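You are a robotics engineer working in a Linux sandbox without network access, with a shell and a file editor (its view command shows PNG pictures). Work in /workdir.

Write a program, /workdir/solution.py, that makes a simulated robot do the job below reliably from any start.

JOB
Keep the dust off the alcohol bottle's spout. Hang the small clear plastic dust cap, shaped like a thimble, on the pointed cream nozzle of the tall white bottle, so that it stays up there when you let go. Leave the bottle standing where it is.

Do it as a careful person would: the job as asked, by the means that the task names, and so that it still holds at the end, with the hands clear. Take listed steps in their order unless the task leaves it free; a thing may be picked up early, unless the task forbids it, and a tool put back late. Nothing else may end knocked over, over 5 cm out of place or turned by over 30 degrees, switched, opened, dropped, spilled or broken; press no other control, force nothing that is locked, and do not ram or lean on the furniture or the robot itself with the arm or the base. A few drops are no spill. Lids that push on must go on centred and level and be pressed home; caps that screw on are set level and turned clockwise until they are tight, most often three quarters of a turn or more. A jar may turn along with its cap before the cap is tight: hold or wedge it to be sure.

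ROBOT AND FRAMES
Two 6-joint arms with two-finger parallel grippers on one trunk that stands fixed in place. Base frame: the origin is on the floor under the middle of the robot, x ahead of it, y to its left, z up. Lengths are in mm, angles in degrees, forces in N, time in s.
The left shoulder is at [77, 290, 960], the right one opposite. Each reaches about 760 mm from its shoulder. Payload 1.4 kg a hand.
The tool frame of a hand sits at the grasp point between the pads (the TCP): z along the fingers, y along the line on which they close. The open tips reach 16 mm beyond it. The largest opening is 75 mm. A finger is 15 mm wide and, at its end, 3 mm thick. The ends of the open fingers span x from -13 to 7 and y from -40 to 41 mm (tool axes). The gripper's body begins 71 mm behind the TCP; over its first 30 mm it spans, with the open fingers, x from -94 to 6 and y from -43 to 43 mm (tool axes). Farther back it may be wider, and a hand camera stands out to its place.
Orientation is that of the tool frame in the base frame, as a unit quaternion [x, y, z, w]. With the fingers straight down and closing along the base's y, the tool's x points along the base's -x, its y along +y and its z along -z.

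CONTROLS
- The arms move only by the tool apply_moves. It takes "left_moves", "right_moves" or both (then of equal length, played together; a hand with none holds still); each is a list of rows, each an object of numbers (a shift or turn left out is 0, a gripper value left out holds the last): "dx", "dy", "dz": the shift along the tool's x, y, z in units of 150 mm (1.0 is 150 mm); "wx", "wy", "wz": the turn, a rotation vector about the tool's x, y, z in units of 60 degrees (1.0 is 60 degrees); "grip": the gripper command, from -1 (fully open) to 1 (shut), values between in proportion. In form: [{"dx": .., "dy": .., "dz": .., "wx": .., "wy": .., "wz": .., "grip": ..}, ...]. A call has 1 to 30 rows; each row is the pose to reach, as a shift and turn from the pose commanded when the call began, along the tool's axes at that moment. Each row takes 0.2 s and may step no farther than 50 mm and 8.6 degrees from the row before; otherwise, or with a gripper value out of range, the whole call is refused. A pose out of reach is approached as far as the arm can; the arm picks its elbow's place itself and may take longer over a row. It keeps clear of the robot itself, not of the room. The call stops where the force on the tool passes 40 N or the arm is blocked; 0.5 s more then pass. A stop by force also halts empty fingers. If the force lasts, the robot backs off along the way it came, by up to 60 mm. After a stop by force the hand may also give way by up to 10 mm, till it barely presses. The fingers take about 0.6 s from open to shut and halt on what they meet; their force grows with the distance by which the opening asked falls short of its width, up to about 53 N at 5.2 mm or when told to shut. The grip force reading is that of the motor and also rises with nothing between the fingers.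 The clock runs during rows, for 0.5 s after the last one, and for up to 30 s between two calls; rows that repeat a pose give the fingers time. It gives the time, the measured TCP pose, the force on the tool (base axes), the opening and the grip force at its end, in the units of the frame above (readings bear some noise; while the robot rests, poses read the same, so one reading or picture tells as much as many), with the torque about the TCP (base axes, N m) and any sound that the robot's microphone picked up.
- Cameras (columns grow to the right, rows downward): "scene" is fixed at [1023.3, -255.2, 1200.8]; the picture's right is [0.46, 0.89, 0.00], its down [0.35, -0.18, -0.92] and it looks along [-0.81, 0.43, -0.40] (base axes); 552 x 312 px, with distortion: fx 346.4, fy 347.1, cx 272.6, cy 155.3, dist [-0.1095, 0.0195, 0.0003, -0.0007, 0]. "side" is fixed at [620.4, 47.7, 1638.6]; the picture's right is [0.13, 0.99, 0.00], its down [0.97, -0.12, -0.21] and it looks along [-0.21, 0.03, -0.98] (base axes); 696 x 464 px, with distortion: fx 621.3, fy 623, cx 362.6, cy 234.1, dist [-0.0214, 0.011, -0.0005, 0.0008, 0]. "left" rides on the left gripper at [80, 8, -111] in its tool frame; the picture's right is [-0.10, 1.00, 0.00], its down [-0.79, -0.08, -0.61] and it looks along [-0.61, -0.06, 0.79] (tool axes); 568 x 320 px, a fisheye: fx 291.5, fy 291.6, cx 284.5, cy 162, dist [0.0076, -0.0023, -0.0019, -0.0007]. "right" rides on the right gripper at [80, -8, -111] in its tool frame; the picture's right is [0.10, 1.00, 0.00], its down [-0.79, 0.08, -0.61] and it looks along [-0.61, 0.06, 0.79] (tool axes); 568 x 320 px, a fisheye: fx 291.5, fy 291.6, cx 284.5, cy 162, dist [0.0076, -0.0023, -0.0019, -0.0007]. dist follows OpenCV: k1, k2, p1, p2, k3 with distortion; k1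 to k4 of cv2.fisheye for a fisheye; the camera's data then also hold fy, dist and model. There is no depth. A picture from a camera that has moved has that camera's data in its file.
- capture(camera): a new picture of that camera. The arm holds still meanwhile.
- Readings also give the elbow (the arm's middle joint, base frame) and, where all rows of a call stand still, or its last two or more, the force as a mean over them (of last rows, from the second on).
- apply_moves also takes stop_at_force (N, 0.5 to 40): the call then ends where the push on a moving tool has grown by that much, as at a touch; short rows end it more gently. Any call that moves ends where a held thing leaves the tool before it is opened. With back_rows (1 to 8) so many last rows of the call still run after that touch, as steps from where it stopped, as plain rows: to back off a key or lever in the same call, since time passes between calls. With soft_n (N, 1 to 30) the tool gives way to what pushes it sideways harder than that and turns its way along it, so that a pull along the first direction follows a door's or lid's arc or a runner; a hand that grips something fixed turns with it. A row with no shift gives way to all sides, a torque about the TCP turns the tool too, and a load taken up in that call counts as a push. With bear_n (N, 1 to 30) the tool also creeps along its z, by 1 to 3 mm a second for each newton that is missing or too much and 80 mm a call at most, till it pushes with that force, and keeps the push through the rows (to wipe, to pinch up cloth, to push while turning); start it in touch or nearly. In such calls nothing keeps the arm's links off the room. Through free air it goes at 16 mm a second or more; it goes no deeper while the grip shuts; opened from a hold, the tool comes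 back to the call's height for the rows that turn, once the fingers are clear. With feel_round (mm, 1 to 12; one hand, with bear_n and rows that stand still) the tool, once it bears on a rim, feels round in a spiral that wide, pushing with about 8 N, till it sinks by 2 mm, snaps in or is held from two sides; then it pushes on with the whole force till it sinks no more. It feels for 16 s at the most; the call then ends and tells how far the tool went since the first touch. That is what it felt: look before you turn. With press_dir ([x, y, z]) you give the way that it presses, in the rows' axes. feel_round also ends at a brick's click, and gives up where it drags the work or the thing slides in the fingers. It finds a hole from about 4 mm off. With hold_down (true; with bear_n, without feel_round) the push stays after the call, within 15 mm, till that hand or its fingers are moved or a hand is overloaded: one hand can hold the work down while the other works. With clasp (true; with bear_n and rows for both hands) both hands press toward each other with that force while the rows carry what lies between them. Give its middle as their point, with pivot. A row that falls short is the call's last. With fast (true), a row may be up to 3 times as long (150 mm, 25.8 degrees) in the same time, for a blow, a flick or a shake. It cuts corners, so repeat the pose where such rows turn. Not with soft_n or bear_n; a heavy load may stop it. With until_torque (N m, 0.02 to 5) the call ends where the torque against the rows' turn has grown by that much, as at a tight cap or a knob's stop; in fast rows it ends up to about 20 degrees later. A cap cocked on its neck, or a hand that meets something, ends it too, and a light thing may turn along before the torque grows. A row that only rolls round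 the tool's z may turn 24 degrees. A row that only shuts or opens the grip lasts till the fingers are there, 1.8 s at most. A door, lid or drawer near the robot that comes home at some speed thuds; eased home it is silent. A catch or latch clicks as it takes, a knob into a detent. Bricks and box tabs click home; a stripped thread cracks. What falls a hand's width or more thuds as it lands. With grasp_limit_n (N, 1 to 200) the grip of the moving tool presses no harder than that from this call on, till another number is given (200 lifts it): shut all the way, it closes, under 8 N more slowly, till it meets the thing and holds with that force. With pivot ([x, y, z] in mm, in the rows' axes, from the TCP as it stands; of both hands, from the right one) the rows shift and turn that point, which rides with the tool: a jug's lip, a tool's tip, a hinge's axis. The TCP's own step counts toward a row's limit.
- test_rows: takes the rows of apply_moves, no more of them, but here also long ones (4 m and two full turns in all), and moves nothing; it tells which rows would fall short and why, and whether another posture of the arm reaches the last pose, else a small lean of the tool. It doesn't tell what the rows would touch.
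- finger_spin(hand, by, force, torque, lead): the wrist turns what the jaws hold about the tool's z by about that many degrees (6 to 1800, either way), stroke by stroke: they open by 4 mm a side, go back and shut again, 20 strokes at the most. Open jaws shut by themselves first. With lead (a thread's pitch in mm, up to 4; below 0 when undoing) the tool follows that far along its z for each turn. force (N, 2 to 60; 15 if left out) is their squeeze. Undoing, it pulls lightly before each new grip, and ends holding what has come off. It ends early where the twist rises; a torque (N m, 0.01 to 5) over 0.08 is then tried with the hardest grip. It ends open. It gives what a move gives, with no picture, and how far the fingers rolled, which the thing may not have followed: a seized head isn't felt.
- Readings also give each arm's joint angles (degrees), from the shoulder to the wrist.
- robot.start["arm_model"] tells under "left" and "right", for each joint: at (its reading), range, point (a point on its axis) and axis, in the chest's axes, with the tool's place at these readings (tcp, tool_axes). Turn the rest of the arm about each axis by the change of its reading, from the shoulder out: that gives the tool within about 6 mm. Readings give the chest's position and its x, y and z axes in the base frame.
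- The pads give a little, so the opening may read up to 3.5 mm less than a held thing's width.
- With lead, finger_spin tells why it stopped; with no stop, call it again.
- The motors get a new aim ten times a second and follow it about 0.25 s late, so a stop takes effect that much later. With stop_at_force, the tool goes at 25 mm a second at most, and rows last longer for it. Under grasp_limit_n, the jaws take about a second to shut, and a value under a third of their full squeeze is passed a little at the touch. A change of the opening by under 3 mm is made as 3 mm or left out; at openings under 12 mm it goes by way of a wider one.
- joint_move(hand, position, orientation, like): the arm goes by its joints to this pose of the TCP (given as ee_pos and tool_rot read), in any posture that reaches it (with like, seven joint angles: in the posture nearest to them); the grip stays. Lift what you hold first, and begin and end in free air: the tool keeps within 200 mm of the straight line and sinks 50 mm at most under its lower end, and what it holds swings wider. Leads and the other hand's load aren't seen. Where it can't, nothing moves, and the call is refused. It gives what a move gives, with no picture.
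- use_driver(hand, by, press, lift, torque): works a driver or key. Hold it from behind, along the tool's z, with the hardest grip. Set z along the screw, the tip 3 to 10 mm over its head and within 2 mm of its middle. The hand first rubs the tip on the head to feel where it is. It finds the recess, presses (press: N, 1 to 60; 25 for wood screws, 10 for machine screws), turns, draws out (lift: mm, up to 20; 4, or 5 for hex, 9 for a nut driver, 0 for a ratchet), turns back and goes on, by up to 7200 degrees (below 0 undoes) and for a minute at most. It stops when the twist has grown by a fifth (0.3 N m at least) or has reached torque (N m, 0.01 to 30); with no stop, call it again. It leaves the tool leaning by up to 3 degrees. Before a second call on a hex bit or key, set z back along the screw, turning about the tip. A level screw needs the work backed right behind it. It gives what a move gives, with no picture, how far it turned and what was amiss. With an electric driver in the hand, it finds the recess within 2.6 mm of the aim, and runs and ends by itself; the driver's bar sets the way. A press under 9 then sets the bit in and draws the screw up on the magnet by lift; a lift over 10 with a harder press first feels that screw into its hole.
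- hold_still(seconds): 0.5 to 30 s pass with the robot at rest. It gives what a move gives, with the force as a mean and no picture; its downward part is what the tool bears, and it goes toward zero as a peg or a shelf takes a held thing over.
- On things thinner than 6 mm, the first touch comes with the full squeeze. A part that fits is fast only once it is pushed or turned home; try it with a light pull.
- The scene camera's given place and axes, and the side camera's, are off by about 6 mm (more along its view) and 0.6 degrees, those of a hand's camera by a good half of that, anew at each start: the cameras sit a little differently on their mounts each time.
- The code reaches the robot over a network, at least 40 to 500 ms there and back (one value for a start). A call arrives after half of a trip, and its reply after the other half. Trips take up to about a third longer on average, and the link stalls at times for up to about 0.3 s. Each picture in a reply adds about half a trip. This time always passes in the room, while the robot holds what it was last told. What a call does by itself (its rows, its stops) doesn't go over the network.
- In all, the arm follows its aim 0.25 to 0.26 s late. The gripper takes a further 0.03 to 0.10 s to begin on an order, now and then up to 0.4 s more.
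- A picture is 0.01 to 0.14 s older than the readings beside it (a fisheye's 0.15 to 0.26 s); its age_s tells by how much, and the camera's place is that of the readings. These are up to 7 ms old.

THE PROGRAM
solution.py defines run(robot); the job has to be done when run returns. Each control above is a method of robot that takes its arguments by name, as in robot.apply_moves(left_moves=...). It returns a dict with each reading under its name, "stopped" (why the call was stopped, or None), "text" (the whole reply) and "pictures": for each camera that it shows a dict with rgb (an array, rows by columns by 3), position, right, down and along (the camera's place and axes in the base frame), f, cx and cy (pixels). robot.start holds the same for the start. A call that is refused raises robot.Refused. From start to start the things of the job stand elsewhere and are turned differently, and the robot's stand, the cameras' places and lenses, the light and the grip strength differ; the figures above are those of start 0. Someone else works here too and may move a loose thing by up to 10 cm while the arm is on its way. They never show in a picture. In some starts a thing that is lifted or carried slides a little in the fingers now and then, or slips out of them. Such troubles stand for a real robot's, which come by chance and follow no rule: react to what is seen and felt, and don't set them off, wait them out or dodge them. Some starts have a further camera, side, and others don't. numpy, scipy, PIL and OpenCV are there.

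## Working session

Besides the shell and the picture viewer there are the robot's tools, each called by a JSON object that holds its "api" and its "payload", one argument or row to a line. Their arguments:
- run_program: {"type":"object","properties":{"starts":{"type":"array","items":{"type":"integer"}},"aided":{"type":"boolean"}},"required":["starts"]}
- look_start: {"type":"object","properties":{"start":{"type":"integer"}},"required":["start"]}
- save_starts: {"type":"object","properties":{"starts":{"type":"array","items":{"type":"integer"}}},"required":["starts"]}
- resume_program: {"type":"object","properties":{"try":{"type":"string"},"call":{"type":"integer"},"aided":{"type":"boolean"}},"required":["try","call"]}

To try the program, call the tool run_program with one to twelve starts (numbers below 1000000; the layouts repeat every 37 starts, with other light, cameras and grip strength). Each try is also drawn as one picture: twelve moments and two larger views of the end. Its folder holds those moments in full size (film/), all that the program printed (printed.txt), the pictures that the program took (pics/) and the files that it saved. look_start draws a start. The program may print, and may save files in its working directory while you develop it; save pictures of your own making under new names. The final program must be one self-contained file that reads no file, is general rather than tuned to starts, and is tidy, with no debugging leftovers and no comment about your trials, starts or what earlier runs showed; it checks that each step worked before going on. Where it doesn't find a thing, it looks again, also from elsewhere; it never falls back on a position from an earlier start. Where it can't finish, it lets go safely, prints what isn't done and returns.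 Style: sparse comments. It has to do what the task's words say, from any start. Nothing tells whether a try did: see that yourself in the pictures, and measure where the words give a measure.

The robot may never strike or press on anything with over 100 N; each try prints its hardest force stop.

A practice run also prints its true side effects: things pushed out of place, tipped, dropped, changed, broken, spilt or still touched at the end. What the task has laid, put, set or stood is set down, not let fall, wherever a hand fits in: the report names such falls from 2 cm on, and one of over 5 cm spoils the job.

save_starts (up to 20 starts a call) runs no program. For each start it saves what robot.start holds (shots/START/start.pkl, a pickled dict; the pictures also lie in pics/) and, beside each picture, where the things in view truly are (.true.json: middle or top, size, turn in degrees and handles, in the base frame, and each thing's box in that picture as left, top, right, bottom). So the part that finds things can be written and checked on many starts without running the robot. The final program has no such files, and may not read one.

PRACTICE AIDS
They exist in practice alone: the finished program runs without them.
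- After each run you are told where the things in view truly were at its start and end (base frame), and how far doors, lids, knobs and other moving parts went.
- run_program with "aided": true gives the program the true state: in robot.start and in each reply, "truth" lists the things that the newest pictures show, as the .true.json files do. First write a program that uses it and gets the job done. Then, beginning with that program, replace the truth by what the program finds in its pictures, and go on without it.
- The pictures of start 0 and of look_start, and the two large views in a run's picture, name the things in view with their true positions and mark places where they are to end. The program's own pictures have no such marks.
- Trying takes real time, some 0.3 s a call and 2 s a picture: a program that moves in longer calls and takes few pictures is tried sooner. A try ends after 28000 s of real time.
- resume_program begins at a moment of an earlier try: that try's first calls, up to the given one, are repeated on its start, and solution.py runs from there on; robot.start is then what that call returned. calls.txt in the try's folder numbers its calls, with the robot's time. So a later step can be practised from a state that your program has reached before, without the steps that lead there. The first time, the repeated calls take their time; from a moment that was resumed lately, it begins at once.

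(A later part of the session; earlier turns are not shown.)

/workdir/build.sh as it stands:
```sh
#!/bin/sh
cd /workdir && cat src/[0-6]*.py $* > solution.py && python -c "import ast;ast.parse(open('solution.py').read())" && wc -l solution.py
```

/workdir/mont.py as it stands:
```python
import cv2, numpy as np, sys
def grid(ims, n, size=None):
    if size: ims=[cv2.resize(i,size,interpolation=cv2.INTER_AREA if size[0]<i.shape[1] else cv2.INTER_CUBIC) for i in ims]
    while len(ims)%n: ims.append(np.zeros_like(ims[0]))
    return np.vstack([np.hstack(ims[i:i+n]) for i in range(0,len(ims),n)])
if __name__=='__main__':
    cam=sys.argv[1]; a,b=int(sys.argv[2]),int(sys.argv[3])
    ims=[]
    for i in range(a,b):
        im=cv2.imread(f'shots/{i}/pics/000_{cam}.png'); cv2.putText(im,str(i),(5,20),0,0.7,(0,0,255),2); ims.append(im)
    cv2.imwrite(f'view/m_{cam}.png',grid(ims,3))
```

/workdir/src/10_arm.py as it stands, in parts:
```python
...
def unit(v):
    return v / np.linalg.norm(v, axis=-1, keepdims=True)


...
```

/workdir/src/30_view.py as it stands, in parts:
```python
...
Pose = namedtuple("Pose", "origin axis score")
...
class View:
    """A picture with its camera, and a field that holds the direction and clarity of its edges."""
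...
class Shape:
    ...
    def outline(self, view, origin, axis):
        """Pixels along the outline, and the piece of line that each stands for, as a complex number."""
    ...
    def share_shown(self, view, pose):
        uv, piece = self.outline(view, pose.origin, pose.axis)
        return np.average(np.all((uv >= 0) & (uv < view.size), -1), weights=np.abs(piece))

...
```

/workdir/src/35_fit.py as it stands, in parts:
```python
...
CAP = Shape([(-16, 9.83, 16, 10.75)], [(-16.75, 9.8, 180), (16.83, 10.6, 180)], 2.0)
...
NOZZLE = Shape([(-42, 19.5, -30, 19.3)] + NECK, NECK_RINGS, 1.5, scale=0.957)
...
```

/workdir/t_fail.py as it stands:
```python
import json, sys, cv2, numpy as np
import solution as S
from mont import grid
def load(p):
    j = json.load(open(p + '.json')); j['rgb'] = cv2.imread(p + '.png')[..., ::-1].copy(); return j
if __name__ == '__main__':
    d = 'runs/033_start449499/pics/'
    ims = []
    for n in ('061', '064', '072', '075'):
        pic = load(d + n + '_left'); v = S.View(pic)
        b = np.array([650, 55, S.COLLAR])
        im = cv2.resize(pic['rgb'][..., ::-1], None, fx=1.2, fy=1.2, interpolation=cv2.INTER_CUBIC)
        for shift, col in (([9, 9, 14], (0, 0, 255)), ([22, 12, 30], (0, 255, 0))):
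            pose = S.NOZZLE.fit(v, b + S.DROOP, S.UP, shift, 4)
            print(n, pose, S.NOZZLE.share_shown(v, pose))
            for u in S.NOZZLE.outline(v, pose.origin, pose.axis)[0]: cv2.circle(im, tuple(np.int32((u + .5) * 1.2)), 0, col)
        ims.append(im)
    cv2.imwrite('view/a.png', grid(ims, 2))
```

View /workdir/view/a.png

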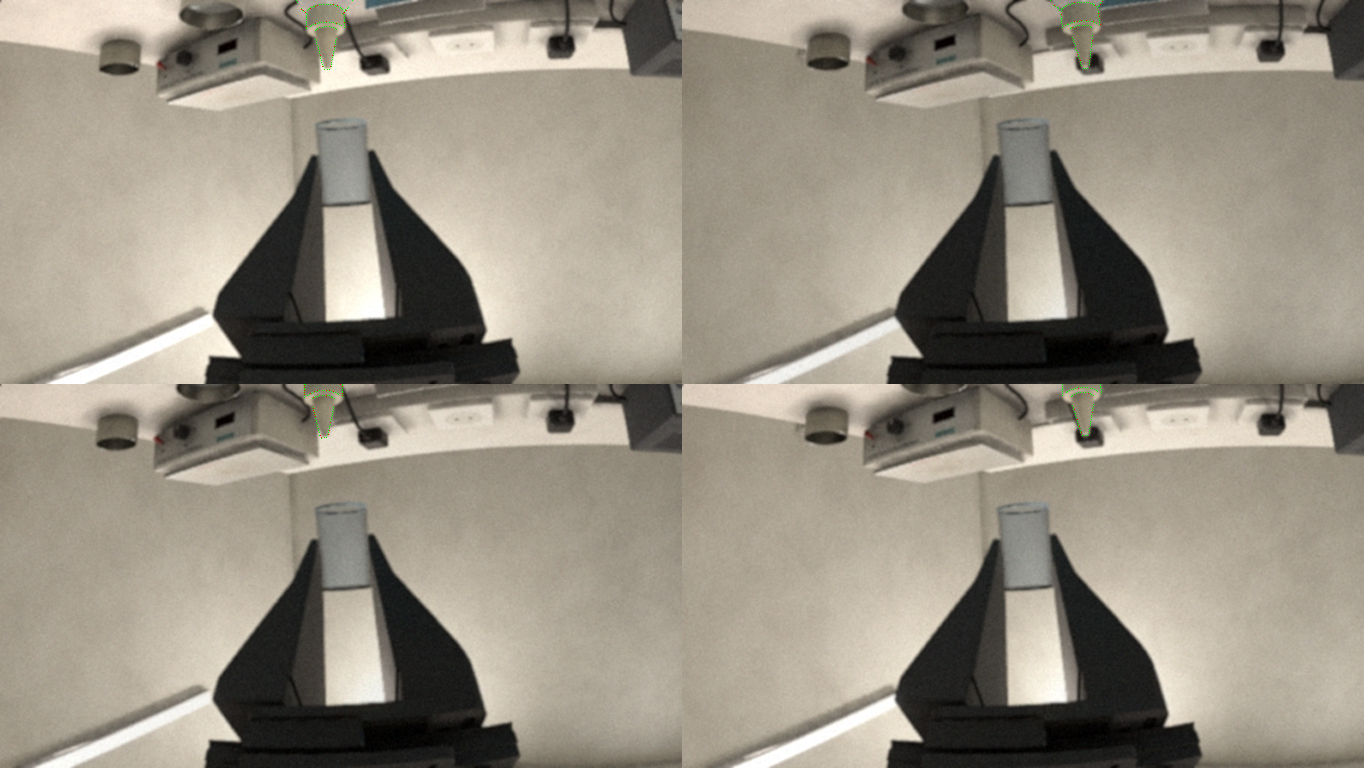

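```bash
cd /workdir && cat > t_face.py <<'EOF'
import glob, pickle, numpy as np, solution as S, sys
rng = np.random.default_rng(0); out = []
for f in sorted(glob.glob('runs/02[6-9]*/log.pkl') + glob.glob('runs/03*/log.pkl')):
    L = pickle.load(open(f, 'rb'))
    for i, e in enumerate(L):
        fit = [x for x in e['fits'] if x[0] == 'face_nozzle']
        if not fit or not fit[0][1]: continue
        o, a, sc = fit[0][1][0]; v = S.View(e['pic']); pose = S.Pose(o, a, sc)
        false = []
        for k in range(2):
            g = o + v.axes[0] * rng.choice([-1, 1]) * rng.uniform(70, 110) + S.UP * rng.uniform(-10, 10)
            p = max((S.NOZZLE.fit(v, g, S.UP, sh, 4) for sh in ([9, 9, 14], [22, 12, 30])), key=S.score_of)
            if np.linalg.norm((p.origin - o) @ v.axes[0]) > 15: false.append((p.score, S.NOZZLE.share_shown(v, p)))
        out.append((f[5:20], e['stack'][-2] if len(e['stack']) > 1 else '', sc, S.NOZZLE.share_shown(v, pose), np.degrees(np.arccos(-v.axes[2, 2])) - 37.7, o[2] - S.COLLAR, false))
pickle.dump(out, open('face.pkl', 'wb'))
print(len(out))
for r in sorted(out, key=lambda r: r[2])[:14]: print(r[0], r[1], '%.2f share %.2f tilt %.0f droop %.0f' % r[2:6])
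A = np.array([r[2:6] for r in out]); print(np.percentile(A, [0, 5, 25, 50, 75, 95, 100], axis=0).round(2))
F = np.array([x for r in out for x in r[6]]); print('false', len(F), np.percentile(F[:, 0], [50, 90, 95, 99, 100]).round(2), np.percentile(F[:, 0] / np.maximum(F[:, 1], .5), [50, 90, 95, 99, 100]).round(2))
EOF
export OMP_NUM_THREADS=1; time python3 t_face.py; ls runs/033_start133514/pics/*.png | xargs -n1 basename | tr '\n' ' '
```

```text
82
027_start401111 hang 0.64 share 1.00 tilt 45 droop 2
027_start401111 is_hung 0.65 share 1.00 tilt 43 droop 2
029_start393452 hang 0.66 share 1.00 tilt 43 droop 1
029_start424002 hang 0.66 share 1.00 tilt 53 droop 9
028_start148023 hang 0.67 share 0.91 tilt 53 droop -11
032_start262353 is_hung 0.68 share 0.99 tilt 49 droop -14
029_start349563 is_hung 0.69 share 1.00 tilt 43 droop -10
029_start393452 is_hung 0.69 share 1.00 tilt 43 droop 3
028_start600011 is_hung 0.69 share 1.00 tilt 49 droop 8
027_start287651 is_hung 0.69 share 1.00 tilt 48 droop 5
028_start123457 hang 0.69 share 1.00 tilt 45 droop -1
028_start148023 is_hung 0.70 share 1.00 tilt 49 droop -13
029_start349563 hang 0.71 share 0.99 tilt 45 droop -13
030_start963893 is_hung 0.71 share 1.00 tilt 43 droop 3
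[[  0.64   0.89  42.68 -16.62]
 [  0.67   0.99  43.15 -10.83]
 [  0.74   1.    43.43  -0.73]
 [  0.81   1.    45.23   6.67]
 [  0.85   1.    49.2   14.15]
 [  0.9    1.    52.82  29.85]
 [  1.01   1.    56.93  30.48]]
false 140 [0.35 0.5  0.52 0.55 0.61] [0.36 0.5  0.52 0.55 0.61]
000_left.png 000_right.png 000_scene.png 000_side.png 001_right.png 002_left.png 003_side.png 004_side.png 005_scene.png 010_right.png 011_side.png 014_side.png 015_right.png 021_right.png 023_right.png 027_right.png 030_side.png 040_side.png 045_side.png 046_left.png 050_left.png 053_left.png 057_left.png 059_side.png 060_left.png 063_left.png 066_left.png 068_left.png 070_left.png 074_left.png 076_side.png 077_left.png 080_left.png 083_left.png 085_left.png 087_left.png 093_side.png 094_left.png 
real	1m38.819s
user	1m19.845s
sys	0m11.872s
```

```bash
cd /workdir && cat > t_face2.py <<'EOF'
import glob, pickle, numpy as np, solution as S, sys
rng = np.random.default_rng(0); out = []
for f in sorted(glob.glob('runs/02[6-9]*/log.pkl') + glob.glob('runs/03*/log.pkl')):
    L = pickle.load(open(f, 'rb'))
    for i, e in enumerate(L):
        fit = [x for x in e['fits'] if x[0] == 'see_nozzle']
        if not fit or 'hang' not in e['stack']: continue
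        o, a, sc = fit[0][1][0]; v = S.View(e['pic']); pose = S.Pose(o, a, sc)
        g = o + v.axes[0] * rng.choice([-1, 1]) * rng.uniform(45, 70)
        p = S.NOZZLE.fit(v, g, S.UP, [4, 4, 5], 4)
        out.append((f[5:20], i, sc, S.NOZZLE.share_shown(v, pose), p.score / max(S.NOZZLE.share_shown(v, p), .5)))
print(len(out))
for r in sorted(out, key=lambda r: r[2] / max(r[3], .5))[:8]: print(r[0], r[1], '%.2f share %.2f false %.2f' % r[2:])
A = np.array([r[2:] for r in out]); A[:, 0] /= np.maximum(A[:, 1], .5); print(np.percentile(A, [0, 1, 5, 25, 50, 75, 95, 99, 100], axis=0).round(2))
EOF
export OMP_NUM_THREADS=1; python3 t_face2.py
python3 - <<'EOF'
import cv2, numpy as np
from mont import grid
d='/workdir/runs/033_start133514/pics/'
ims=[]
for n in ('060','063','066','068','070','074','077','080','083','085','087','094'):
    im=cv2.imread(d+n+'_left.png')[0:230,200:380][::-1,::-1]; im=cv2.resize(im,None,fx=1.3,fy=1.3,interpolation=cv2.INTER_CUBIC); cv2.putText(im,n,(5,20),0,0.7,(0,0,255),2); ims.append(im)
cv2.imwrite('/workdir/view/a.png',grid(ims,6))
EOF
```

```text
161
029_start424002 22 0.61 share 0.84 false 0.34
029_start871168 26 0.72 share 1.00 false 0.14
029_start871168 25 0.74 share 1.00 false 0.23
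027_start123457 30 0.74 share 1.00 false 0.15
027_start123457 29 0.63 share 0.85 false 0.17
027_start200003 24 0.75 share 1.00 false 0.20
027_start123457 31 0.75 share 1.00 false 0.20
027_start345679 45 0.76 share 1.00 false 0.14
[[0.72 0.72 0.08]
 [0.73 0.76 0.1 ]
 [0.76 0.87 0.13]
 [0.82 0.92 0.17]
 [0.87 0.98 0.21]
 [0.9  1.   0.26]
 [0.96 1.   0.34]
 [0.97 1.   0.4 ]
 [0.99 1.   0.4 ]]
```

View /workdir/view/a.png

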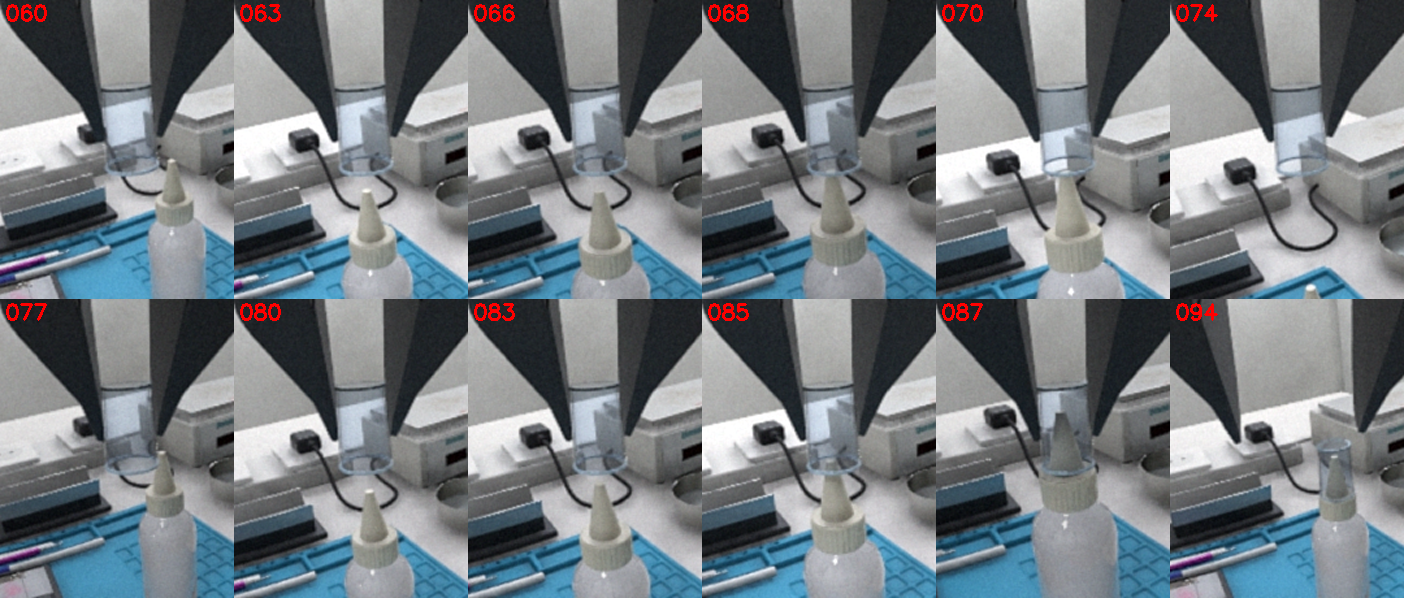

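```bash
cd /workdir && cat > t_fail2.py <<'EOF'
import cv2, numpy as np, solution as S
from t_fail import load
from mont import grid
np.set_printoptions(precision=2, suppress=True)
d = 'runs/033_start133514/pics/'
ims = []
for n in ('060','063','066','068','070','077','080','083','085','087'):
    pic = load(d + n + '_left'); v = S.View(pic)
    b = np.array([542, 109, S.COLLAR + 10])
    p = max((S.NOZZLE.fit(v, b, S.UP, sh, 4) for sh in ([9, 9, 14], [22, 12, 30])), key=S.score_of)
    p2 = S.NOZZLE.fit(v, p.origin, p.axis, [4, 4, 5], 4)
    guess = v.origin + 143 * S.unit(v.axes[2] - 0.07 * v.axes[1] + 0.0 * v.axes[0])
    c = S.CAP.fit(v, guess, -S.UP, [4, 6, 8], 5)
    print(n, 'cam', v.origin, 'nozzle', p.origin, p.axis, '%.2f' % p.score, p2.origin, 'dist %.1f' % np.linalg.norm((p2.origin - v.origin)[:2]), '| cap', c.origin, c.axis, '%.2f dist %.1f' % (c.score, np.linalg.norm((c.origin - v.origin)[:2])))
    K = 2.4; im = cv2.resize(pic['rgb'][..., ::-1], None, fx=K, fy=K, interpolation=cv2.INTER_CUBIC)
    for sh, q in ((S.NOZZLE, p2), (S.CAP, c)):
        for u in sh.outline(v, q.origin, q.axis)[0]: cv2.circle(im, tuple(np.int32((u + .5) * K)), 0, (0, 0, 255))
    ims.append(im[0:480, 540:820][::-1, ::-1].copy())
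cv2.imwrite('view/a.png', grid(ims, 5))
EOF
export OMP_NUM_THREADS=1; python3 t_fail2.py
```

```text
060 cam [364.9 214.6 979.1] nozzle [547.03 100.21 876.39] [-0.    0.04  1.  ] 0.82 [547.39  99.97 876.2 ] dist 215.5 | cap [507.43 146.23 938.28] [-0.04  0.   -1.  ] 0.69 dist 158.1
063 cam [396.8 172.4 973.2] nozzle [546.19  98.71 873.33] [-0.02  0.06  1.  ] 0.87 [546.38  98.62 873.19] dist 166.8 | cap [534.03 105.57 932.61] [-0.02 -0.   -1.  ] 0.66 dist 152.6
066 cam [414.5 163.7 962.7] nozzle [545.98  98.81 871.75] [-0.01  0.06  1.  ] 0.83 [546.02  98.79 871.68] dist 146.7 | cap [551.78  96.33 921.82] [-0.02  0.   -1.  ] 0.65 dist 152.9
068 cam [415.9 162.6 948.8] nozzle [546.11  98.51 869.72] [-0.01  0.06  1.  ] 0.80 [546.06  98.52 869.74] dist 145.1 | cap [554.63  94.63 910.89] [-0.02  0.01 -1.  ] 0.63 dist 154.5
070 cam [428.1 157.  939. ] nozzle [558.06  93.   871.51] [0.12 0.   0.99] 0.81 [558.    93.05 871.49] dist 144.8 | cap [570.37  87.32 913.14] [ 0.05 -0.03 -1.  ] 0.79 dist 158.4
077 cam [360.2 212.2 978.2] nozzle [542.78 103.01 878.84] [0.02 0.03 1.  ] 0.78 [542.3  103.27 879.11] dist 212.2 | cap [498.64 145.58 935.66] [-0.03  0.   -1.  ] 0.72 dist 153.6
080 cam [394.2 174.6 974.6] nozzle [546.86  97.76 872.84] [-0.01  0.06  1.  ] 0.86 [546.51  97.91 873.05] dist 170.5 | cap [532.34 107.45 934.81] [-0.02  0.   -1.  ] 0.69 dist 153.6
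083 cam [409.9 165.3 961.5] nozzle [545.08  98.67 872.28] [-0.02  0.06  1.  ] 0.87 [544.96  98.73 872.37] dist 150.6 | cap [547.11  98.22 921.23] [-0.02 -0.01 -1.  ] 0.66 dist 152.7
085 cam [410.7 164.9 947. ] nozzle [544.87  99.11 871.08] [-0.01  0.06  1.  ] 0.78 [544.64  99.28 871.22] dist 149.2 | cap [551.94  95.83 909.28] [-0.07  0.04 -1.  ] 0.67 dist 157.2
087 cam [410.8 164.4 926. ] nozzle [542.92 100.09 871.08] [0.03 0.04 1.  ] 0.76 [542.9  100.05 871.04] dist 146.9 | cap [547.65  97.6  887.83] [-0.08  0.01 -1.  ] 0.67 dist 152.3
```

View /workdir/view/a.png

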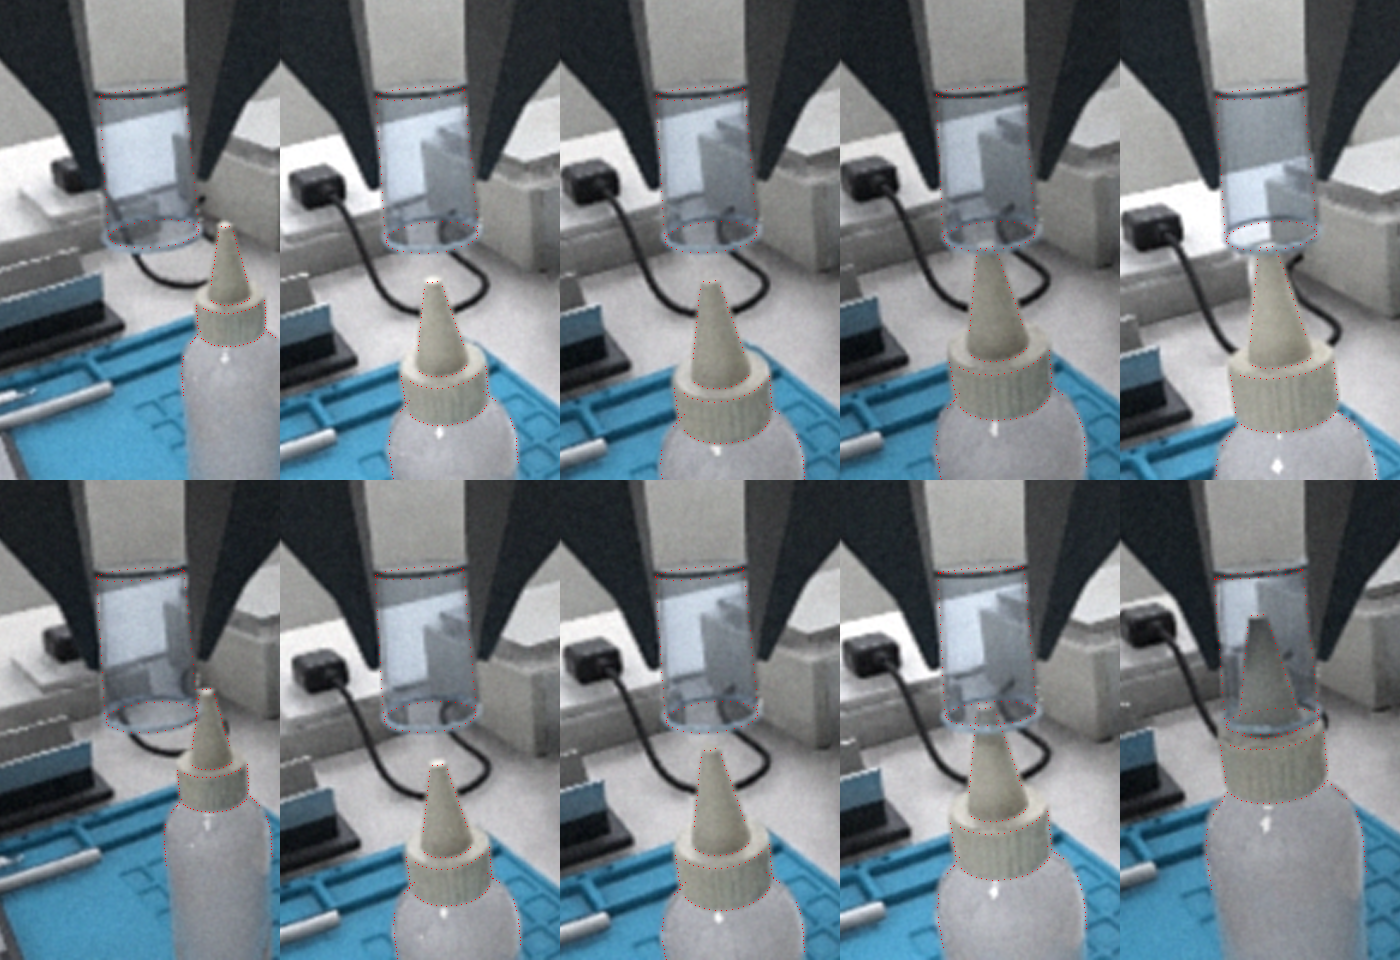

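```bash
cd /workdir && ./build.sh src/90_dev.py && cat t_dep.py | head -40; python3 - <<'EOF'
import pickle,glob
L=pickle.load(open(sorted(glob.glob('/workdir/runs/032*/log.pkl'))[0],'rb'))
for e in L[-4:]: print(e['cap'], e['bot'], e['stack'], e['pose'])
EOF
```

```text
1154 solution.py
from dev import *
globals().update(load_src(['00_head.py','10_arm.py','30_view.py','35_fit.py','40_find.py']))
np.set_printoptions(precision=1,suppress=True,linewidth=200)
for d in sorted(glob.glob('runs/011_*')+glob.glob('runs/012_*')):
    L=pickle.load(open(d+'/log.pkl','rb')); pre=None; rows=[]
    for i,e in enumerate(L):
        F=dict(e['fits'])
        if e['cam'] in('side','scene'): continue
        o=np.array(e['pic']['position'])
        if 'track' in F:
            if rows: break
            v=View(e['pic']); f=CAP.fit(v,F['track'][0][0],F['track'][0][1],[1,1,10],2)
            pre=np.linalg.norm(F['track'][0][0]-o),np.linalg.norm(f.origin-o)
        if 'see_held' in F and ('see_nozzle' in F or 'face_nozzle' in F) and e['cap'] and e['bot']:
            v=View(e['pic']); c=F['see_held'][0]; n=(F.get('see_nozzle') or F['face_nozzle'])[0]
            cf=CAP.fit(v,c[0],c[1],[1,1,10],3); nf=NOZZLE.fit(v,n[0],n[1],[1,1,10],3)
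            ray=unit(c[0]-o); D=np.array(e['cap']['centre'])-(np.array(e['bot']['centre'])-6.3*UP)
            rows.append((i,np.linalg.norm(cf.origin-o),(nf.origin+D-o)@ray,np.linalg.norm(nf.origin-o),np.linalg.norm(D)))
    print(d[5:],'pre %.0f %.0f'%pre,'| free',' '.join('%.0f'%r[1] for r in rows),'| by nozzle',' '.join('%.0f(%.0f)'%(r[2],r[4]) for r in rows))
{'name': 'clear dust cap', 'centre': [490.0, 42.0, 904.0], 'size': [22.0, 22.0, 34.0], 'yaw': 173.0, 'tilt': 180, 'foot_top_z': [887.0, 921.0]} {'name': 'alcohol bottle cap', 'centre': [488.0, 41.0, 868.0], 'size': [25.0, 24.0, 40.0], 'yaw': 16.0, 'tilt': 0, 'foot_top_z': [848.0, 888.0]} ['hang'] {'right_ee_pos': [482.2, 35.6, 915.6], 'right_tool_rot': [-0.306, 0.873, 0.125, 0.358], 'right_force': [0.5, 0.2, 1.9], 'right_torque': [-0.07, 0.01, -0.03], 'right_width': 20.5, 'right_grasp_force': 12.7, 'right_joint angles': [38.4, 31.7, 0.0, 87.5, 16.2, 89.9, -0.2], 'right_elbow': [183.9, -201.0, 1185.0]}
{'name': 'clear dust cap', 'centre': [489.0, 42.0, 882.0], 'size': [22.0, 22.0, 34.0], 'yaw': 173.0, 'tilt': 180, 'foot_top_z': [865.0, 899.0]} {'name': 'alcohol bottle cap', 'centre': [488.0, 41.0, 868.0], 'size': [25.0, 24.0, 40.0], 'yaw': 16.0, 'tilt': 0, 'foot_top_z': [848.0, 888.0]} ['hang'] {'right_ee_pos': [481.6, 34.7, 894.3], 'right_tool_rot': [-0.306, 0.874, 0.125, 0.357], 'right_force': [-0.4, -0.3, 1.7], 'right_torque': [-0.05, 0.04, -0.02], 'right_width': 20.5, 'right_grasp_force': 13.3, 'right_joint angles': [38.4, 33.0, 0.0, 90.5, 12.0, 89.9, -0.1], 'right_elbow': [188.1, -198.0, 1181.2]}
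{'name': 'clear dust cap', 'centre': [489.0, 41.0, 879.0], 'size': [22.0, 22.0, 34.0], 'yaw': 173.0, 'tilt': 180, 'foot_top_z': [862.0, 896.0]} {'name': 'alcohol bottle cap', 'centre': [488.0, 41.0, 868.0], 'size': [25.0, 24.0, 40.0], 'yaw': 16.0, 'tilt': 0, 'foot_top_z': [848.0, 888.0]} ['is_hung', 'face_nozzle'] {}
{'name': 'clear dust cap', 'centre': [489.0, 41.0, 879.0], 'size': [22.0, 22.0, 34.0], 'yaw': 173.0, 'tilt': 180, 'foot_top_z': [862.0, 896.0]} {'name': 'alcohol bottle cap', 'centre': [488.0, 41.0, 868.0], 'size': [25.0, 24.0, 40.0], 'yaw': 16.0, 'tilt': 0, 'foot_top_z': [848.0, 888.0]} ['is_hung', 'face_nozzle'] {'right_ee_pos': [411.3, 12.2, 954.5], 'right_tool_rot': [-0.308, 0.874, 0.125, 0.355], 'right_force': [4.6, 3.9, 0.6], 'right_torque': [0.03, -0.02, 0.05], 'right_width': 48.4, 'right_grasp_force': 0.1, 'right_joint angles': [42.2, 15.0, 0.0, 101.9, 18.9, 92.4, 2.5], 'right_elbow': [126.1, -241.0, 1214.9]}
```

{"api": "run_program", "payload": {
  "starts": [133514],
  "aided": true
}}

```text
start 133514: the program ran to its end; ended at 140 s after 61 calls; force stops 0; side effects: none; picture: runs/034_start133514/film.png
truly, at the start (base frame, mm): clear dust cap middle [537.0, -70.0, 761.0], turned -90.0 degrees; alcohol bottle cap middle [542.0, 109.0, 868.0], turned 53.0 degrees; stencil case middle [462.0, 200.0, 754.0], turned -90.0 degrees; grey screwdriver middle [479.0, 293.0, 761.0], turned 125.0 degrees; flux syringe cap middle [479.0, 260.0, 762.0], turned 118.0 degrees; plastic pry pick middle [495.0, 200.0, 753.0], turned -90.0 degrees; alcohol bottle middle [542.0, 109.0, 806.0], turned 53.0 degrees; earpiece speaker middle [504.0, 248.0, 754.0], turned -89.0 degrees; flux syringe middle [512.0, 278.0, 762.0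], turned 118.0 degrees; used wick piece middle [501.0, 336.0, 753.0], turned -90.0 degrees; toothbrush middle [475.0, 367.0, 758.0], turned 129.0 degrees; phone battery middle [567.0, 220.0, 760.0], turned -91.0 degrees; opened phone middle [579.0, 218.0, 757.0], turned -91.0 degrees; flex cable middle [583.0, 289.0, 755.0], turned -90.0 degrees; charging board middle [577.0, 314.0, 754.0], turned -90.0 degrees; steel spatula middle [558.0, 357.0, 755.0], turned 128.0 degrees
truly, at the end (base frame, mm): clear dust cap middle [542.0, 109.0, 879.0], turned -161.0 degrees; alcohol bottle cap middle [542.0, 109.0, 868.0], turned 54.0 degrees; grey screwdriver middle [479.0, 293.0, 761.0], turned 125.0 degrees; toothbrush middle [475.0, 367.0, 758.0], turned 129.0 degrees; flux syringe cap middle [479.0, 260.0, 762.0], turned 118.0 degrees; used wick piece middle [501.0, 336.0, 753.0], turned -90.0 degrees; flux syringe middle [512.0, 278.0, 762.0], turned 118.0 degrees; stencil case middle [462.0, 200.0, 754.0], turned -90.0 degrees; earpiece speaker middle [504.0, 248.0, 754.0], turned -89.0 degrees; crumpled tissue middle [550.0, 390.0, 760.0]; steel spatula middle [558.0, 357.0, 755.0], turned 128.0 degrees; plastic pry pick middle [495.0, 200.0, 753.0], turned -90.0 degrees; soldering iron cord middle [441.0, 445.0, 687.0]; charging board middle [577.0, 314.0, 754.0], turned -90.0 degrees; green film scrap middle [587.0, 344.0, 753.0], turned -90.0 degrees; flex cable middle [583.0, 289.0, 755.0], turned -90.0 degrees
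truly, parts that move: ring light thumbscrew turns from 0 (shut) to 360 (open) degrees: -0 at the start, -0 to -0 on the way, -0 at the end; zoom knob turns from 0 (shut) to 270 (open) degrees: 0 at the start, 0 to 0 on the way, 0 at the end; plate temperature dial turns from 0 (shut) to 270 (open) degrees: 0 at the start, 0 to 0 on the way, 0 at the end; preheating plate switch turns from 0 (shut) to 44 (open) degrees: -0 at the start, -0 to -0 on the way, -0 at the end; tweezers arm turns from 0 (shut) to 3 (open) degrees: -0 at the start, -0 to -0 on the way, -0 at the end
The cap hangs on the nozzle.
```

```bash
cd /workdir && tail -62 runs/034_start133514/trace.txt | cut -c1-210
```

```text
   16  [6 side]   T cap ([537.0, -70.0, 761.0], 89, -90.0) bot [542.0, 109.0, 868.0]
   16  bottle_in = [545.2 110.4 862. ]
   16  pick 
   25    [7 side]   T cap ([537.0, -70.0, 761.0], 89, -90.0) bot [542.0, 109.0, 868.0]
   25    bottle_in = [545.1 110.4 862. ]
   25    [8 right] [480.3, -76.9, 814.8] 47.9 T cap ([537.0, -70.0, 761.0], 89, -90.0) bot [542.0, 109.0, 868.0]
   25      caps_in = Pose([531.1 -71.7 759.8] [1.0, -0.03, 0.02] 1.38) Pose([563.4 -77.6 776.9] [-0.02, 1.0, -0.09] 0.70) Pose([494.8 -65.  773.4] [0.77, 0.59, -0.23] 0.64)
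   25    cap_near = Pose([531.1 -71.7 759.8] [1.0, -0.03, 0.02] 1.38)
   34      [9 right] [505.0, -70.6, 788.2] 47.9 T cap ([537.0, -70.0, 761.0], 89, -90.0) bot [542.0, 109.0, 868.0]
   34    track = Pose([532.9 -71.3 758.3] [1.0, -0.02, 0.04] 0.92) 0.13520507466098525
   38      [10 right] [523.1, -70.7, 766.1] 47.9 T cap ([537.0, -70.0, 761.0], 89, -90.0) bot [542.0, 109.0, 868.0]
   38    track = Pose([534.3 -71.5 757.6] [1.0, -0.03, 0.01] 0.79) -0.0043171272634676475
   43    grip 20.4 Pose([-1.2 -0.  14. ] [-0.68, -0.0, 0.73] 0.00)
   44    grip 20.4 Pose([-1.2 -0.  14. ] [-0.68, -0.0, 0.73] 0.00)
   44  [11 right] [486.0, -70.9, 814.7] 20.4 T cap ([500.0, -71.0, 809.0], 89, -90.0) bot [542.0, 109.0, 868.0]
   44  see_held = Pose([497.3 -71.9 806.4] [1.0, -0.01, 0.01] 0.59)
   44  set_down Plan(0.97 right [495.8 -92.5 778.9] h-90 t-38)
   51    [12 side]   T cap ([495.0, -85.0, 836.0], 175, -179.0) bot [542.0, 109.0, 868.0]
   51    bottle_in = [545.5 110.6 862. ]
   64    let_go at [499.  -90.4 781.2] aim [495.8 -92.5 766.9]
   68  [13 side]  
   68  bottle_in = [545.3 110.5 862. ]
   68  pick 
   81    [14 side]  
   81    bottle_in = [545.8 110.8 862. ]
   81    [15 left] [469.2, -55.9, 836.8] 47.9
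   81      caps_in = Pose([490.6 -93.3 785.2] [0.03, -0.09, -1.0] 1.64) Pose([ 576.8 -189.5  743.8] [0.73, 0.68, -0.02] 1.13) Pose([ 510.2 -122.   783.8] [0.71, 0.7, -0.05] 0.74)
   81    cap_near = Pose([490.6 -93.3 785.2] [0.03, -0.09, -1.0] 1.64)
   90      [16 left] [473.7, -77.5, 815.2] 47.9
   90    track = Pose([491.6 -92.3 783.8] [0.02, -0.09, -1.0] 1.04) 0.04273111557706409
   97      [17 left] [486.5, -88.3, 793.0] 47.9
   97    track = Pose([491.6 -92.1 782.1] [0.02, -0.09, -1.0] 1.01) 0.05772604006927288
  102    grip 20.7 Pose([ 3.9  0.  12. ] [0.7, -0.0, 0.72] 0.00)
  103    grip 20.7 Pose([ 3.9  0.  12. ] [0.7, -0.0, 0.72] 0.00)
  103  [18 left] [461.9, -62.8, 842.8] 20.7 T cap ([473.0, -63.0, 817.0], 180, -179.0) bot [542.0, 109.0, 868.0]
  103  see_held = Pose([466.4 -67.4 832. ] [0.03, -0.08, -1.0] 0.86)
  103  hang 
  108      [19 side]   T cap ([498.0, 157.0, 933.0], 176, -160.0) bot [542.0, 109.0, 868.0]
  108      bottle_in = [545.2 110.3 862. ]
  108      [20 left] [488.0, 158.3, 955.5] 20.7 T cap ([498.0, 157.0, 933.0], 176, -160.0) bot [542.0, 109.0, 868.0]
  108    face_nozzle = view Pose([543.1 103.3 878.9] [-0.01, 0.04, 1.0] 0.77)
  108    see_held = Pose([493.3 156.3 944.6] [-0.0, 0.0, -1.0] 0.56)
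  118    [21 left] [518.3, 113.4, 948.8] 20.7 T cap ([528.0, 114.0, 926.0], 175, -161.0) bot [542.0, 109.0, 868.0]
  118    see_held = Pose([523.7 111.7 937.8] [-0.01, 0.0, -1.0] 0.61)
  118    see_nozzle = Pose([541.5 101.9 875.8] [-0.02, 0.06, 1.0] 0.87) tint -0.034 flank 0.000
  122    [22 left] [536.1, 104.6, 938.6] 20.7 T cap ([546.0, 104.0, 916.0], 175, -160.0) bot [542.0, 109.0, 868.0]
  122    see_held = Pose([541.5 102.9 927.7] [-0.01, 0.0, -1.0] 0.62)
  122    see_nozzle = Pose([541.5 102.7 874.8] [-0.03, 0.07, 1.0] 0.84) tint -0.025 flank -0.003
  125    [23 left] [536.5, 103.5, 925.2] 20.7 T cap ([547.0, 104.0, 903.0], 176, -160.0) bot [542.0, 109.0, 868.0]
  125    see_held = Pose([541.9 101.8 914.1] [0.0, -0.0, -1.0] 0.57)
  125    see_nozzle = Pose([539.9 102.8 873.9] [-0.01, 0.06, 1.0] 0.78) tint -0.028 flank 0.134
  128    [24 left] [537.4, 102.9, 905.3] 20.7 T cap ([548.0, 104.0, 883.0], 176, -160.0) bot [546.0, 105.0, 869.0]
  128    see_held = Pose([542.6 100.9 893.8] [0.0, -0.0, -1.0] 0.56)
  128    see_nozzle = Pose([541.9 100.4 874.6] [0.07, 0.0, 1.0] 0.81) tint 0.059 flank -0.134
  128    let_go at [537.4 102.9 905.3] aim [536.4 103.6 896.7]
  133  is_hung 
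  134      [25 side]   T cap ([542.0, 109.0, 879.0], 180, -161.0) bot [542.0, 109.0, 868.0]
  134      bottle_in = [545.8 110.7 862. ]
  134      [26 left] [487.1, 153.9, 954.0] 47.6 T cap ([542.0, 109.0, 879.0], 180, -161.0) bot [542.0, 109.0, 868.0]
  134    face_nozzle = view Pose([542.6 103.2 879. ] [-0.01, 0.04, 1.0] 0.78)
  134    see_nozzle = Pose([542.6 103.2 879. ] [-0.01, 0.04, 1.0] 0.78) tint 0.056 flank 0.129
  134  is_hung = True
```

```bash
cd /workdir && cat > t_dep2.py <<'EOF'
import glob, pickle, numpy as np, solution as S
np.set_printoptions(precision=1, suppress=True, linewidth=200)
out = []
for f in sorted(glob.glob('runs/02[3-9]*/log.pkl') + glob.glob('runs/03*/log.pkl')):
    L = pickle.load(open(f, 'rb')); rows = []; track = None
    for i, e in enumerate(L):
        F = dict(e['fits'])
        if 'track' in F and not rows: track = e
        if 'hang' not in e['stack'] or 'see_held' not in F or not e['cap'] or not e['bot']: 
            if rows and e['cam'] in ('left', 'right') and 'hang' not in e['stack']: break
            continue
        n = (F.get('see_nozzle') or F.get('face_nozzle'))
        if not n: continue
        n = S.Pose(*n[0]); c = S.Pose(*F['see_held'][0]); v = S.View(e['pic'])
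        ahead = S.unit((c.origin - v.origin) * [1, 1, 0]); D = np.array(e['cap']['centre']) - e['bot']['centre']
        cf = S.CAP.fit(v, c.origin, c.axis, [1, 1, 10], 4)
        up = S.unit(S.UP + n.axis)
        def ah(p): o = p - n.origin; return (o - (o @ up) * up) @ ahead
        rows.append((D[2] + 6, D @ ahead, ah(c.origin), ah(cf.origin), ah(c.origin + 17 * c.axis), ah(cf.origin + 17 * cf.axis), c.score, cf.score, e['cap']['tilt'], np.linalg.norm(c.origin - v.origin), np.linalg.norm(cf.origin - v.origin)))
    if len(rows) > 2:
        R = np.array(rows); out.append((f[5:20], R))
        near = R[(abs(R[:, 1]) < 10)]
        print(f[5:20], 'h', near[:, 0], 'true', near[:, 1], 'believed', near[:, 2], 'free', near[:, 3], 'tilt', near[0, 8], 'd %.0f' % R[0, 9], R[:, 10].round(0))
pickle.dump(out, open('dep.pkl', 'wb'))
EOF
export OMP_NUM_THREADS=1; python3 t_dep2.py | cut -c1-200
```

```text
023_start810450 h [54. 41. 21.] true [ 0.7  0.7 -0.1] believed [ 0.3  1.2 -0.5] free [ 9.2 13.4 14. ] tilt 179.0 d 145 [155. 155. 155. 158. 160.]
024_start170453 h [54. 43. 42.] true [-5.4 -6.1 -6.1] believed [-0.6 -1.1 -0.8] free [5.9 4.4 3.2] tilt 3.0 d 145 [152. 152. 151. 150. 149.]
024_start320451 h [51. 41. 20.] true [1.3 3.6 2.6] believed [-0.5  3.   1.2] free [3.1 6.  3.8] tilt 175.0 d 146 [155. 154. 149. 149. 148.]
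024_start45452/ h [51. 38. 17.] true [-0.5  1.8  0. ] believed [-1.3 -0.5 -0.4] free [4.4 3.4 3.8] tilt 180.0 d 144 [146. 149. 150. 148. 147.]
025_start170453 h [55. 42. 21.] true [2.2 2.2 1.8] believed [0.7 3.5 1.8] free [14.5  9.7  0.6] tilt 178.0 d 145 [132. 143. 159. 151. 143.]
025_start380455 h [53. 42. 21.] true [4.8 5.1 1.6] believed [ 0.4  0.6 -0.7] free [13.2 10.5  8.1] tilt 177.0 d 145 [152. 154. 158. 155. 154.]
025_start45452/ h [52. 37. 21.] true [0. 0. 0.] believed [ 1.6 -0.2 -0.9] free [11.8 10.1  7.1] tilt 179.0 d 145 [154. 155. 155. 155. 154.]
025_start660454 h [54. 43. 22.] true [-3.  -3.  -2.2] believed [-2.4 -1.6 -2.1] free [4.2 6.4 4.7] tilt 179.0 d 147 [152. 154. 153. 155. 153.]
025_start77456/ h [52. 55. 41. 24. 17.] true [-1.1  0.3 -0.5  0.3  0.3] believed [-2.7 -0.1 -2.6 -1.2 -1.9] free [ 7.8  9.8  7.2 12.8 11.5] tilt 178.0 d 145 [152. 155. 156. 156. 155. 159. 159.]
027_start200003 h [53. 35. 21.] true [-2.1 -2.1 -2.8] believed [-1.9 -2.  -3.3] free [-2.8  1.4 -2.8] tilt 177.0 d 145 [144. 144. 144. 148. 145.]
027_start287651 h [57. 25. 17.] true [ 2.  -1.5  0. ] believed [ 0.2 -2.9 -2.5] free [7.  4.4 6.3] tilt 179.0 d 144 [151. 154. 151. 152. 153.]
027_start33391/ h [55. 37. 26. 17.] true [2.2 0.8 2.2 1.5] believed [2.7 0.3 0.6 0.3] free [7.3 4.8 2.7 0.5] tilt 176.0 d 145 [153. 150. 150. 150. 147. 146.]
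027_start401111 h [53. 42. 19.] true [2.2 2.6 0.9] believed [ 0.1  1.3 -1. ] free [ 6.7  7.7 -3.2] tilt 178.0 d 145 [153. 153. 152. 152. 143.]
027_start600011 h [55. 27. 17.] true [2.7 1.4 1.4] believed [ 0.6 -1.  -0.3] free [10.   4.1  4.3] tilt 177.0 d 145 [154. 155. 154. 150. 149.]
027_start678913 h [51. 38. 17.] true [ 1.6  0.3 -0.9] believed [ 0.4 -0.8 -1.2] free [-1.  -2.9 -5.2] tilt 177.0 d 147 [143. 143. 146. 145. 144.]
028_start123457 h [53. 41. 20.] true [3.  3.  1.3] believed [0.4 2.1 1.1] free [10.   9.4  5.9] tilt 176.0 d 146 [153. 156. 156. 153. 151.]
028_start148023 h [51. 41. 21.] true [-2.2 -2.6 -1.7] believed [-1.3 -2.4 -1.2] free [ 5.3 10.2  5.6] tilt 178.0 d 146 [148. 153. 153. 159. 153.]
028_start222010 h [57. 44. 28. 17.] true [-1.3  2.3  3.2  0.5] believed [ 1.8 -0.3  2.4 -0.2] free [4.  2.4 5.5 2.3] tilt 176.0 d 143 [149. 145. 145. 145. 146. 145.]
028_start345679 h [52. 39. 19.] true [0.8 2.1 1.7] believed [-0.3  1.2  0.6] free [7.2 6.1 6.1] tilt 170.0 d 144 [160. 158. 152. 149. 149.]
028_start600011 h [55. 45. 22. 17.] true [1.8 2.7 1.8 0.9] believed [-0.7  0.1 -0.8 -1.4] free [6.4 6.3 0.3 2.8] tilt 178.0 d 144 [150. 150. 151. 151. 145. 148.]
028_start74036/ h [54. 40. 26. 17.] true [-1.8 -1.8  0.5 -0.4] believed [-1.  -1.  -0.9  0.4] free [ 8.1  9.3  9.6 10.6] tilt 179.0 d 145 [154. 153. 154. 155. 155. 155.]
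029_start108702 h [56. 41. 27. 17.] true [-0.3  0.7  1.6  0.7] believed [-2.  -1.7 -1.  -1. ] free [4.4 6.4 5.1 2.3] tilt 175.0 d 144 [151. 150. 150. 151. 150. 147.]
029_start168176 h [52. 52. 43. 20.] true [0.  1.4 4.2 0.7] believed [-2.8  0.2  2.5  1.7] free [ 6.4 10.9 13.6  3.9] tilt 177.0 d 147 [151. 158. 156. 158. 158. 149.]
029_start349563 h [53. 44. 23. 18.] true [-1.9 -0.5 -0.5 -1.5] believed [-2.1 -1.7 -1.  -1.7] free [ 4.8  3.7 -2.6  2. ] tilt 174.0 d 146 [151. 152. 152. 151. 144. 149.]
029_start393452 h [50. 42. 19.] true [3.6 5.4 1.3] believed [ 0.8  2.8 -2.4] free [10.7 12.5 -1.7] tilt 179.0 d 144 [159. 154. 155. 155. 145.]
029_start424002 h [55. 42. 22.] true [-0.8 -0.8  0.1] believed [-0.2 -0.5 -0.5] free [5.6 7.8 0.2] tilt 178.0 d 143 [150. 143. 149. 152. 144.]
029_start571913 h [53. 42. 19.] true [ 0.4  0.4 -0.2] believed [-1.4 -1.1 -2.9] free [ 4.9 11.1  9.8] tilt 179.0 d 146 [150. 151. 152. 158. 158.]
029_start60631/ h [53. 41. 19.] true [ 1.7  2.6 -0.5] believed [ 0.7  1.5 -0.8] free [16.2 11.3  0.4] tilt 176.0 d 146 [155. 157. 161. 156. 147.]
029_start621097 h [51. 40. 21.] true [-2.5 -3.1 -0.8] believed [-1.7 -1.7  0.5] free [ 7.7  8.6 10.3] tilt 177.0 d 146 [155. 153. 155. 157. 156.]
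029_start692554 h [52. 40. 21.] true [-1.4 -0.5  0.8] believed [-1.5 -1.2  1.5] free [-16.7  -1.3  -7.1] tilt 177.0 d 146 [123. 130. 130. 145. 137.]
029_start70816/ h [55. 42. 21.] true [2.2 2.2 2.7] believed [0.  2.3 2.3] free [10.7 14.4 12.1] tilt 177.0 d 145 [154. 156. 156. 158. 155.]
029_start85954/ h [58. 45. 26. 17.] true [1.5 2.3 2.9 1.5] believed [1.2 0.9 2.8 1.8] free [7.3 7.  6.7 6.7] tilt 172.0 d 145 [154. 152. 151. 151. 149. 150.]
029_start871168 h [56. 45. 24. 17.] true [0.8 2.9 2.9 1.5] believed [0.7 2.1 2.5 0.9] free [11.5 15.2 10.2  7. ] tilt 175.0 d 145 [155. 154. 156. 158. 153. 151.]
030_start100122 h [50. 38. 17.] true [1.3 4.4 0. ] believed [-2.4  2.4 -1.1] free [-3.6 -0.9 -5.3] tilt 179.0 d 145 [142. 142. 143. 142. 141.]
030_start464710 h [57. 44. 23. 17.] true [2.4 2.4 2.8 1.2] believed [0.4 1.1 2.5 1.1] free [14.1 14.7 16.1 13.8] tilt 176.0 d 145 [158. 159. 158. 158. 158. 157.]
030_start542084 h [54. 42. 17.] true [0.  1.3 0.3] believed [3.4 2.9 2.3] free [6.2 9.5 7.1] tilt 179.0 d 146 [148. 148. 149. 152. 151.]
030_start963893 h [53. 40. 23. 17.] true [-0.6 -0.6  0.4  1.3] believed [0.1 0.7 0.3 0.5] free [11.6  7.   7.8  8.1] tilt 178.0 d 147 [155. 159. 158. 153. 155. 155.]
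032_start105119 h [53. 42. 20.] true [1.4 2.2 1.4] believed [-0.5  1.2 -0.8] free [5.9 8.4 0.2] tilt 179.0 d 145 [153. 152. 152. 153. 146.]
032_start262353 h [52. 41. 21.] true [ 0.4  0.4 -0.9] believed [ 2.4 -0.7  0.6] free [10.1  7.8  7.3] tilt 178.0 d 145 [152. 153. 153. 153. 151.]
032_start448485 h [57. 44. 21.] true [3.6 5.4 3.1] believed [1.5 4.6 2.9] free [14.3 11.9 14.4] tilt 176.0 d 145 [158. 153. 159. 153. 158.]
032_start455140 h [58. 42. 25. 17.] true [-1.2 -1.2  0.2  0.8] believed [0.6 0.6 0.6 2.4] free [ -3.6  -6.4  -8.9 -10.3] tilt 176.0 d 145 [144. 138. 141. 137. 134. 132.]
032_start587814 h [56. 45. 25. 17.] true [-0.9  0.9  1.3  0.9] believed [0.8 1.2 2.6 1.6] free [2.8 6.4 4.  7.3] tilt 177.0 d 144 [148. 145. 145. 149. 145. 149.]
032_start83248/ h [53. 42. 20.] true [3.1 4.4 1.7] believed [1.9 5.7 1.9] free [4.9 7.8 1.4] tilt 177.0 d 145 [147. 147. 148. 147. 144.]
034_start133514 h [54. 41. 20.] true [5.8 6.7 2.2] believed [ 1.4  3.1 -0.1] free [16.5 16.5 12.2] tilt 175.0 d 145 [164. 158. 161. 159. 158.]
```

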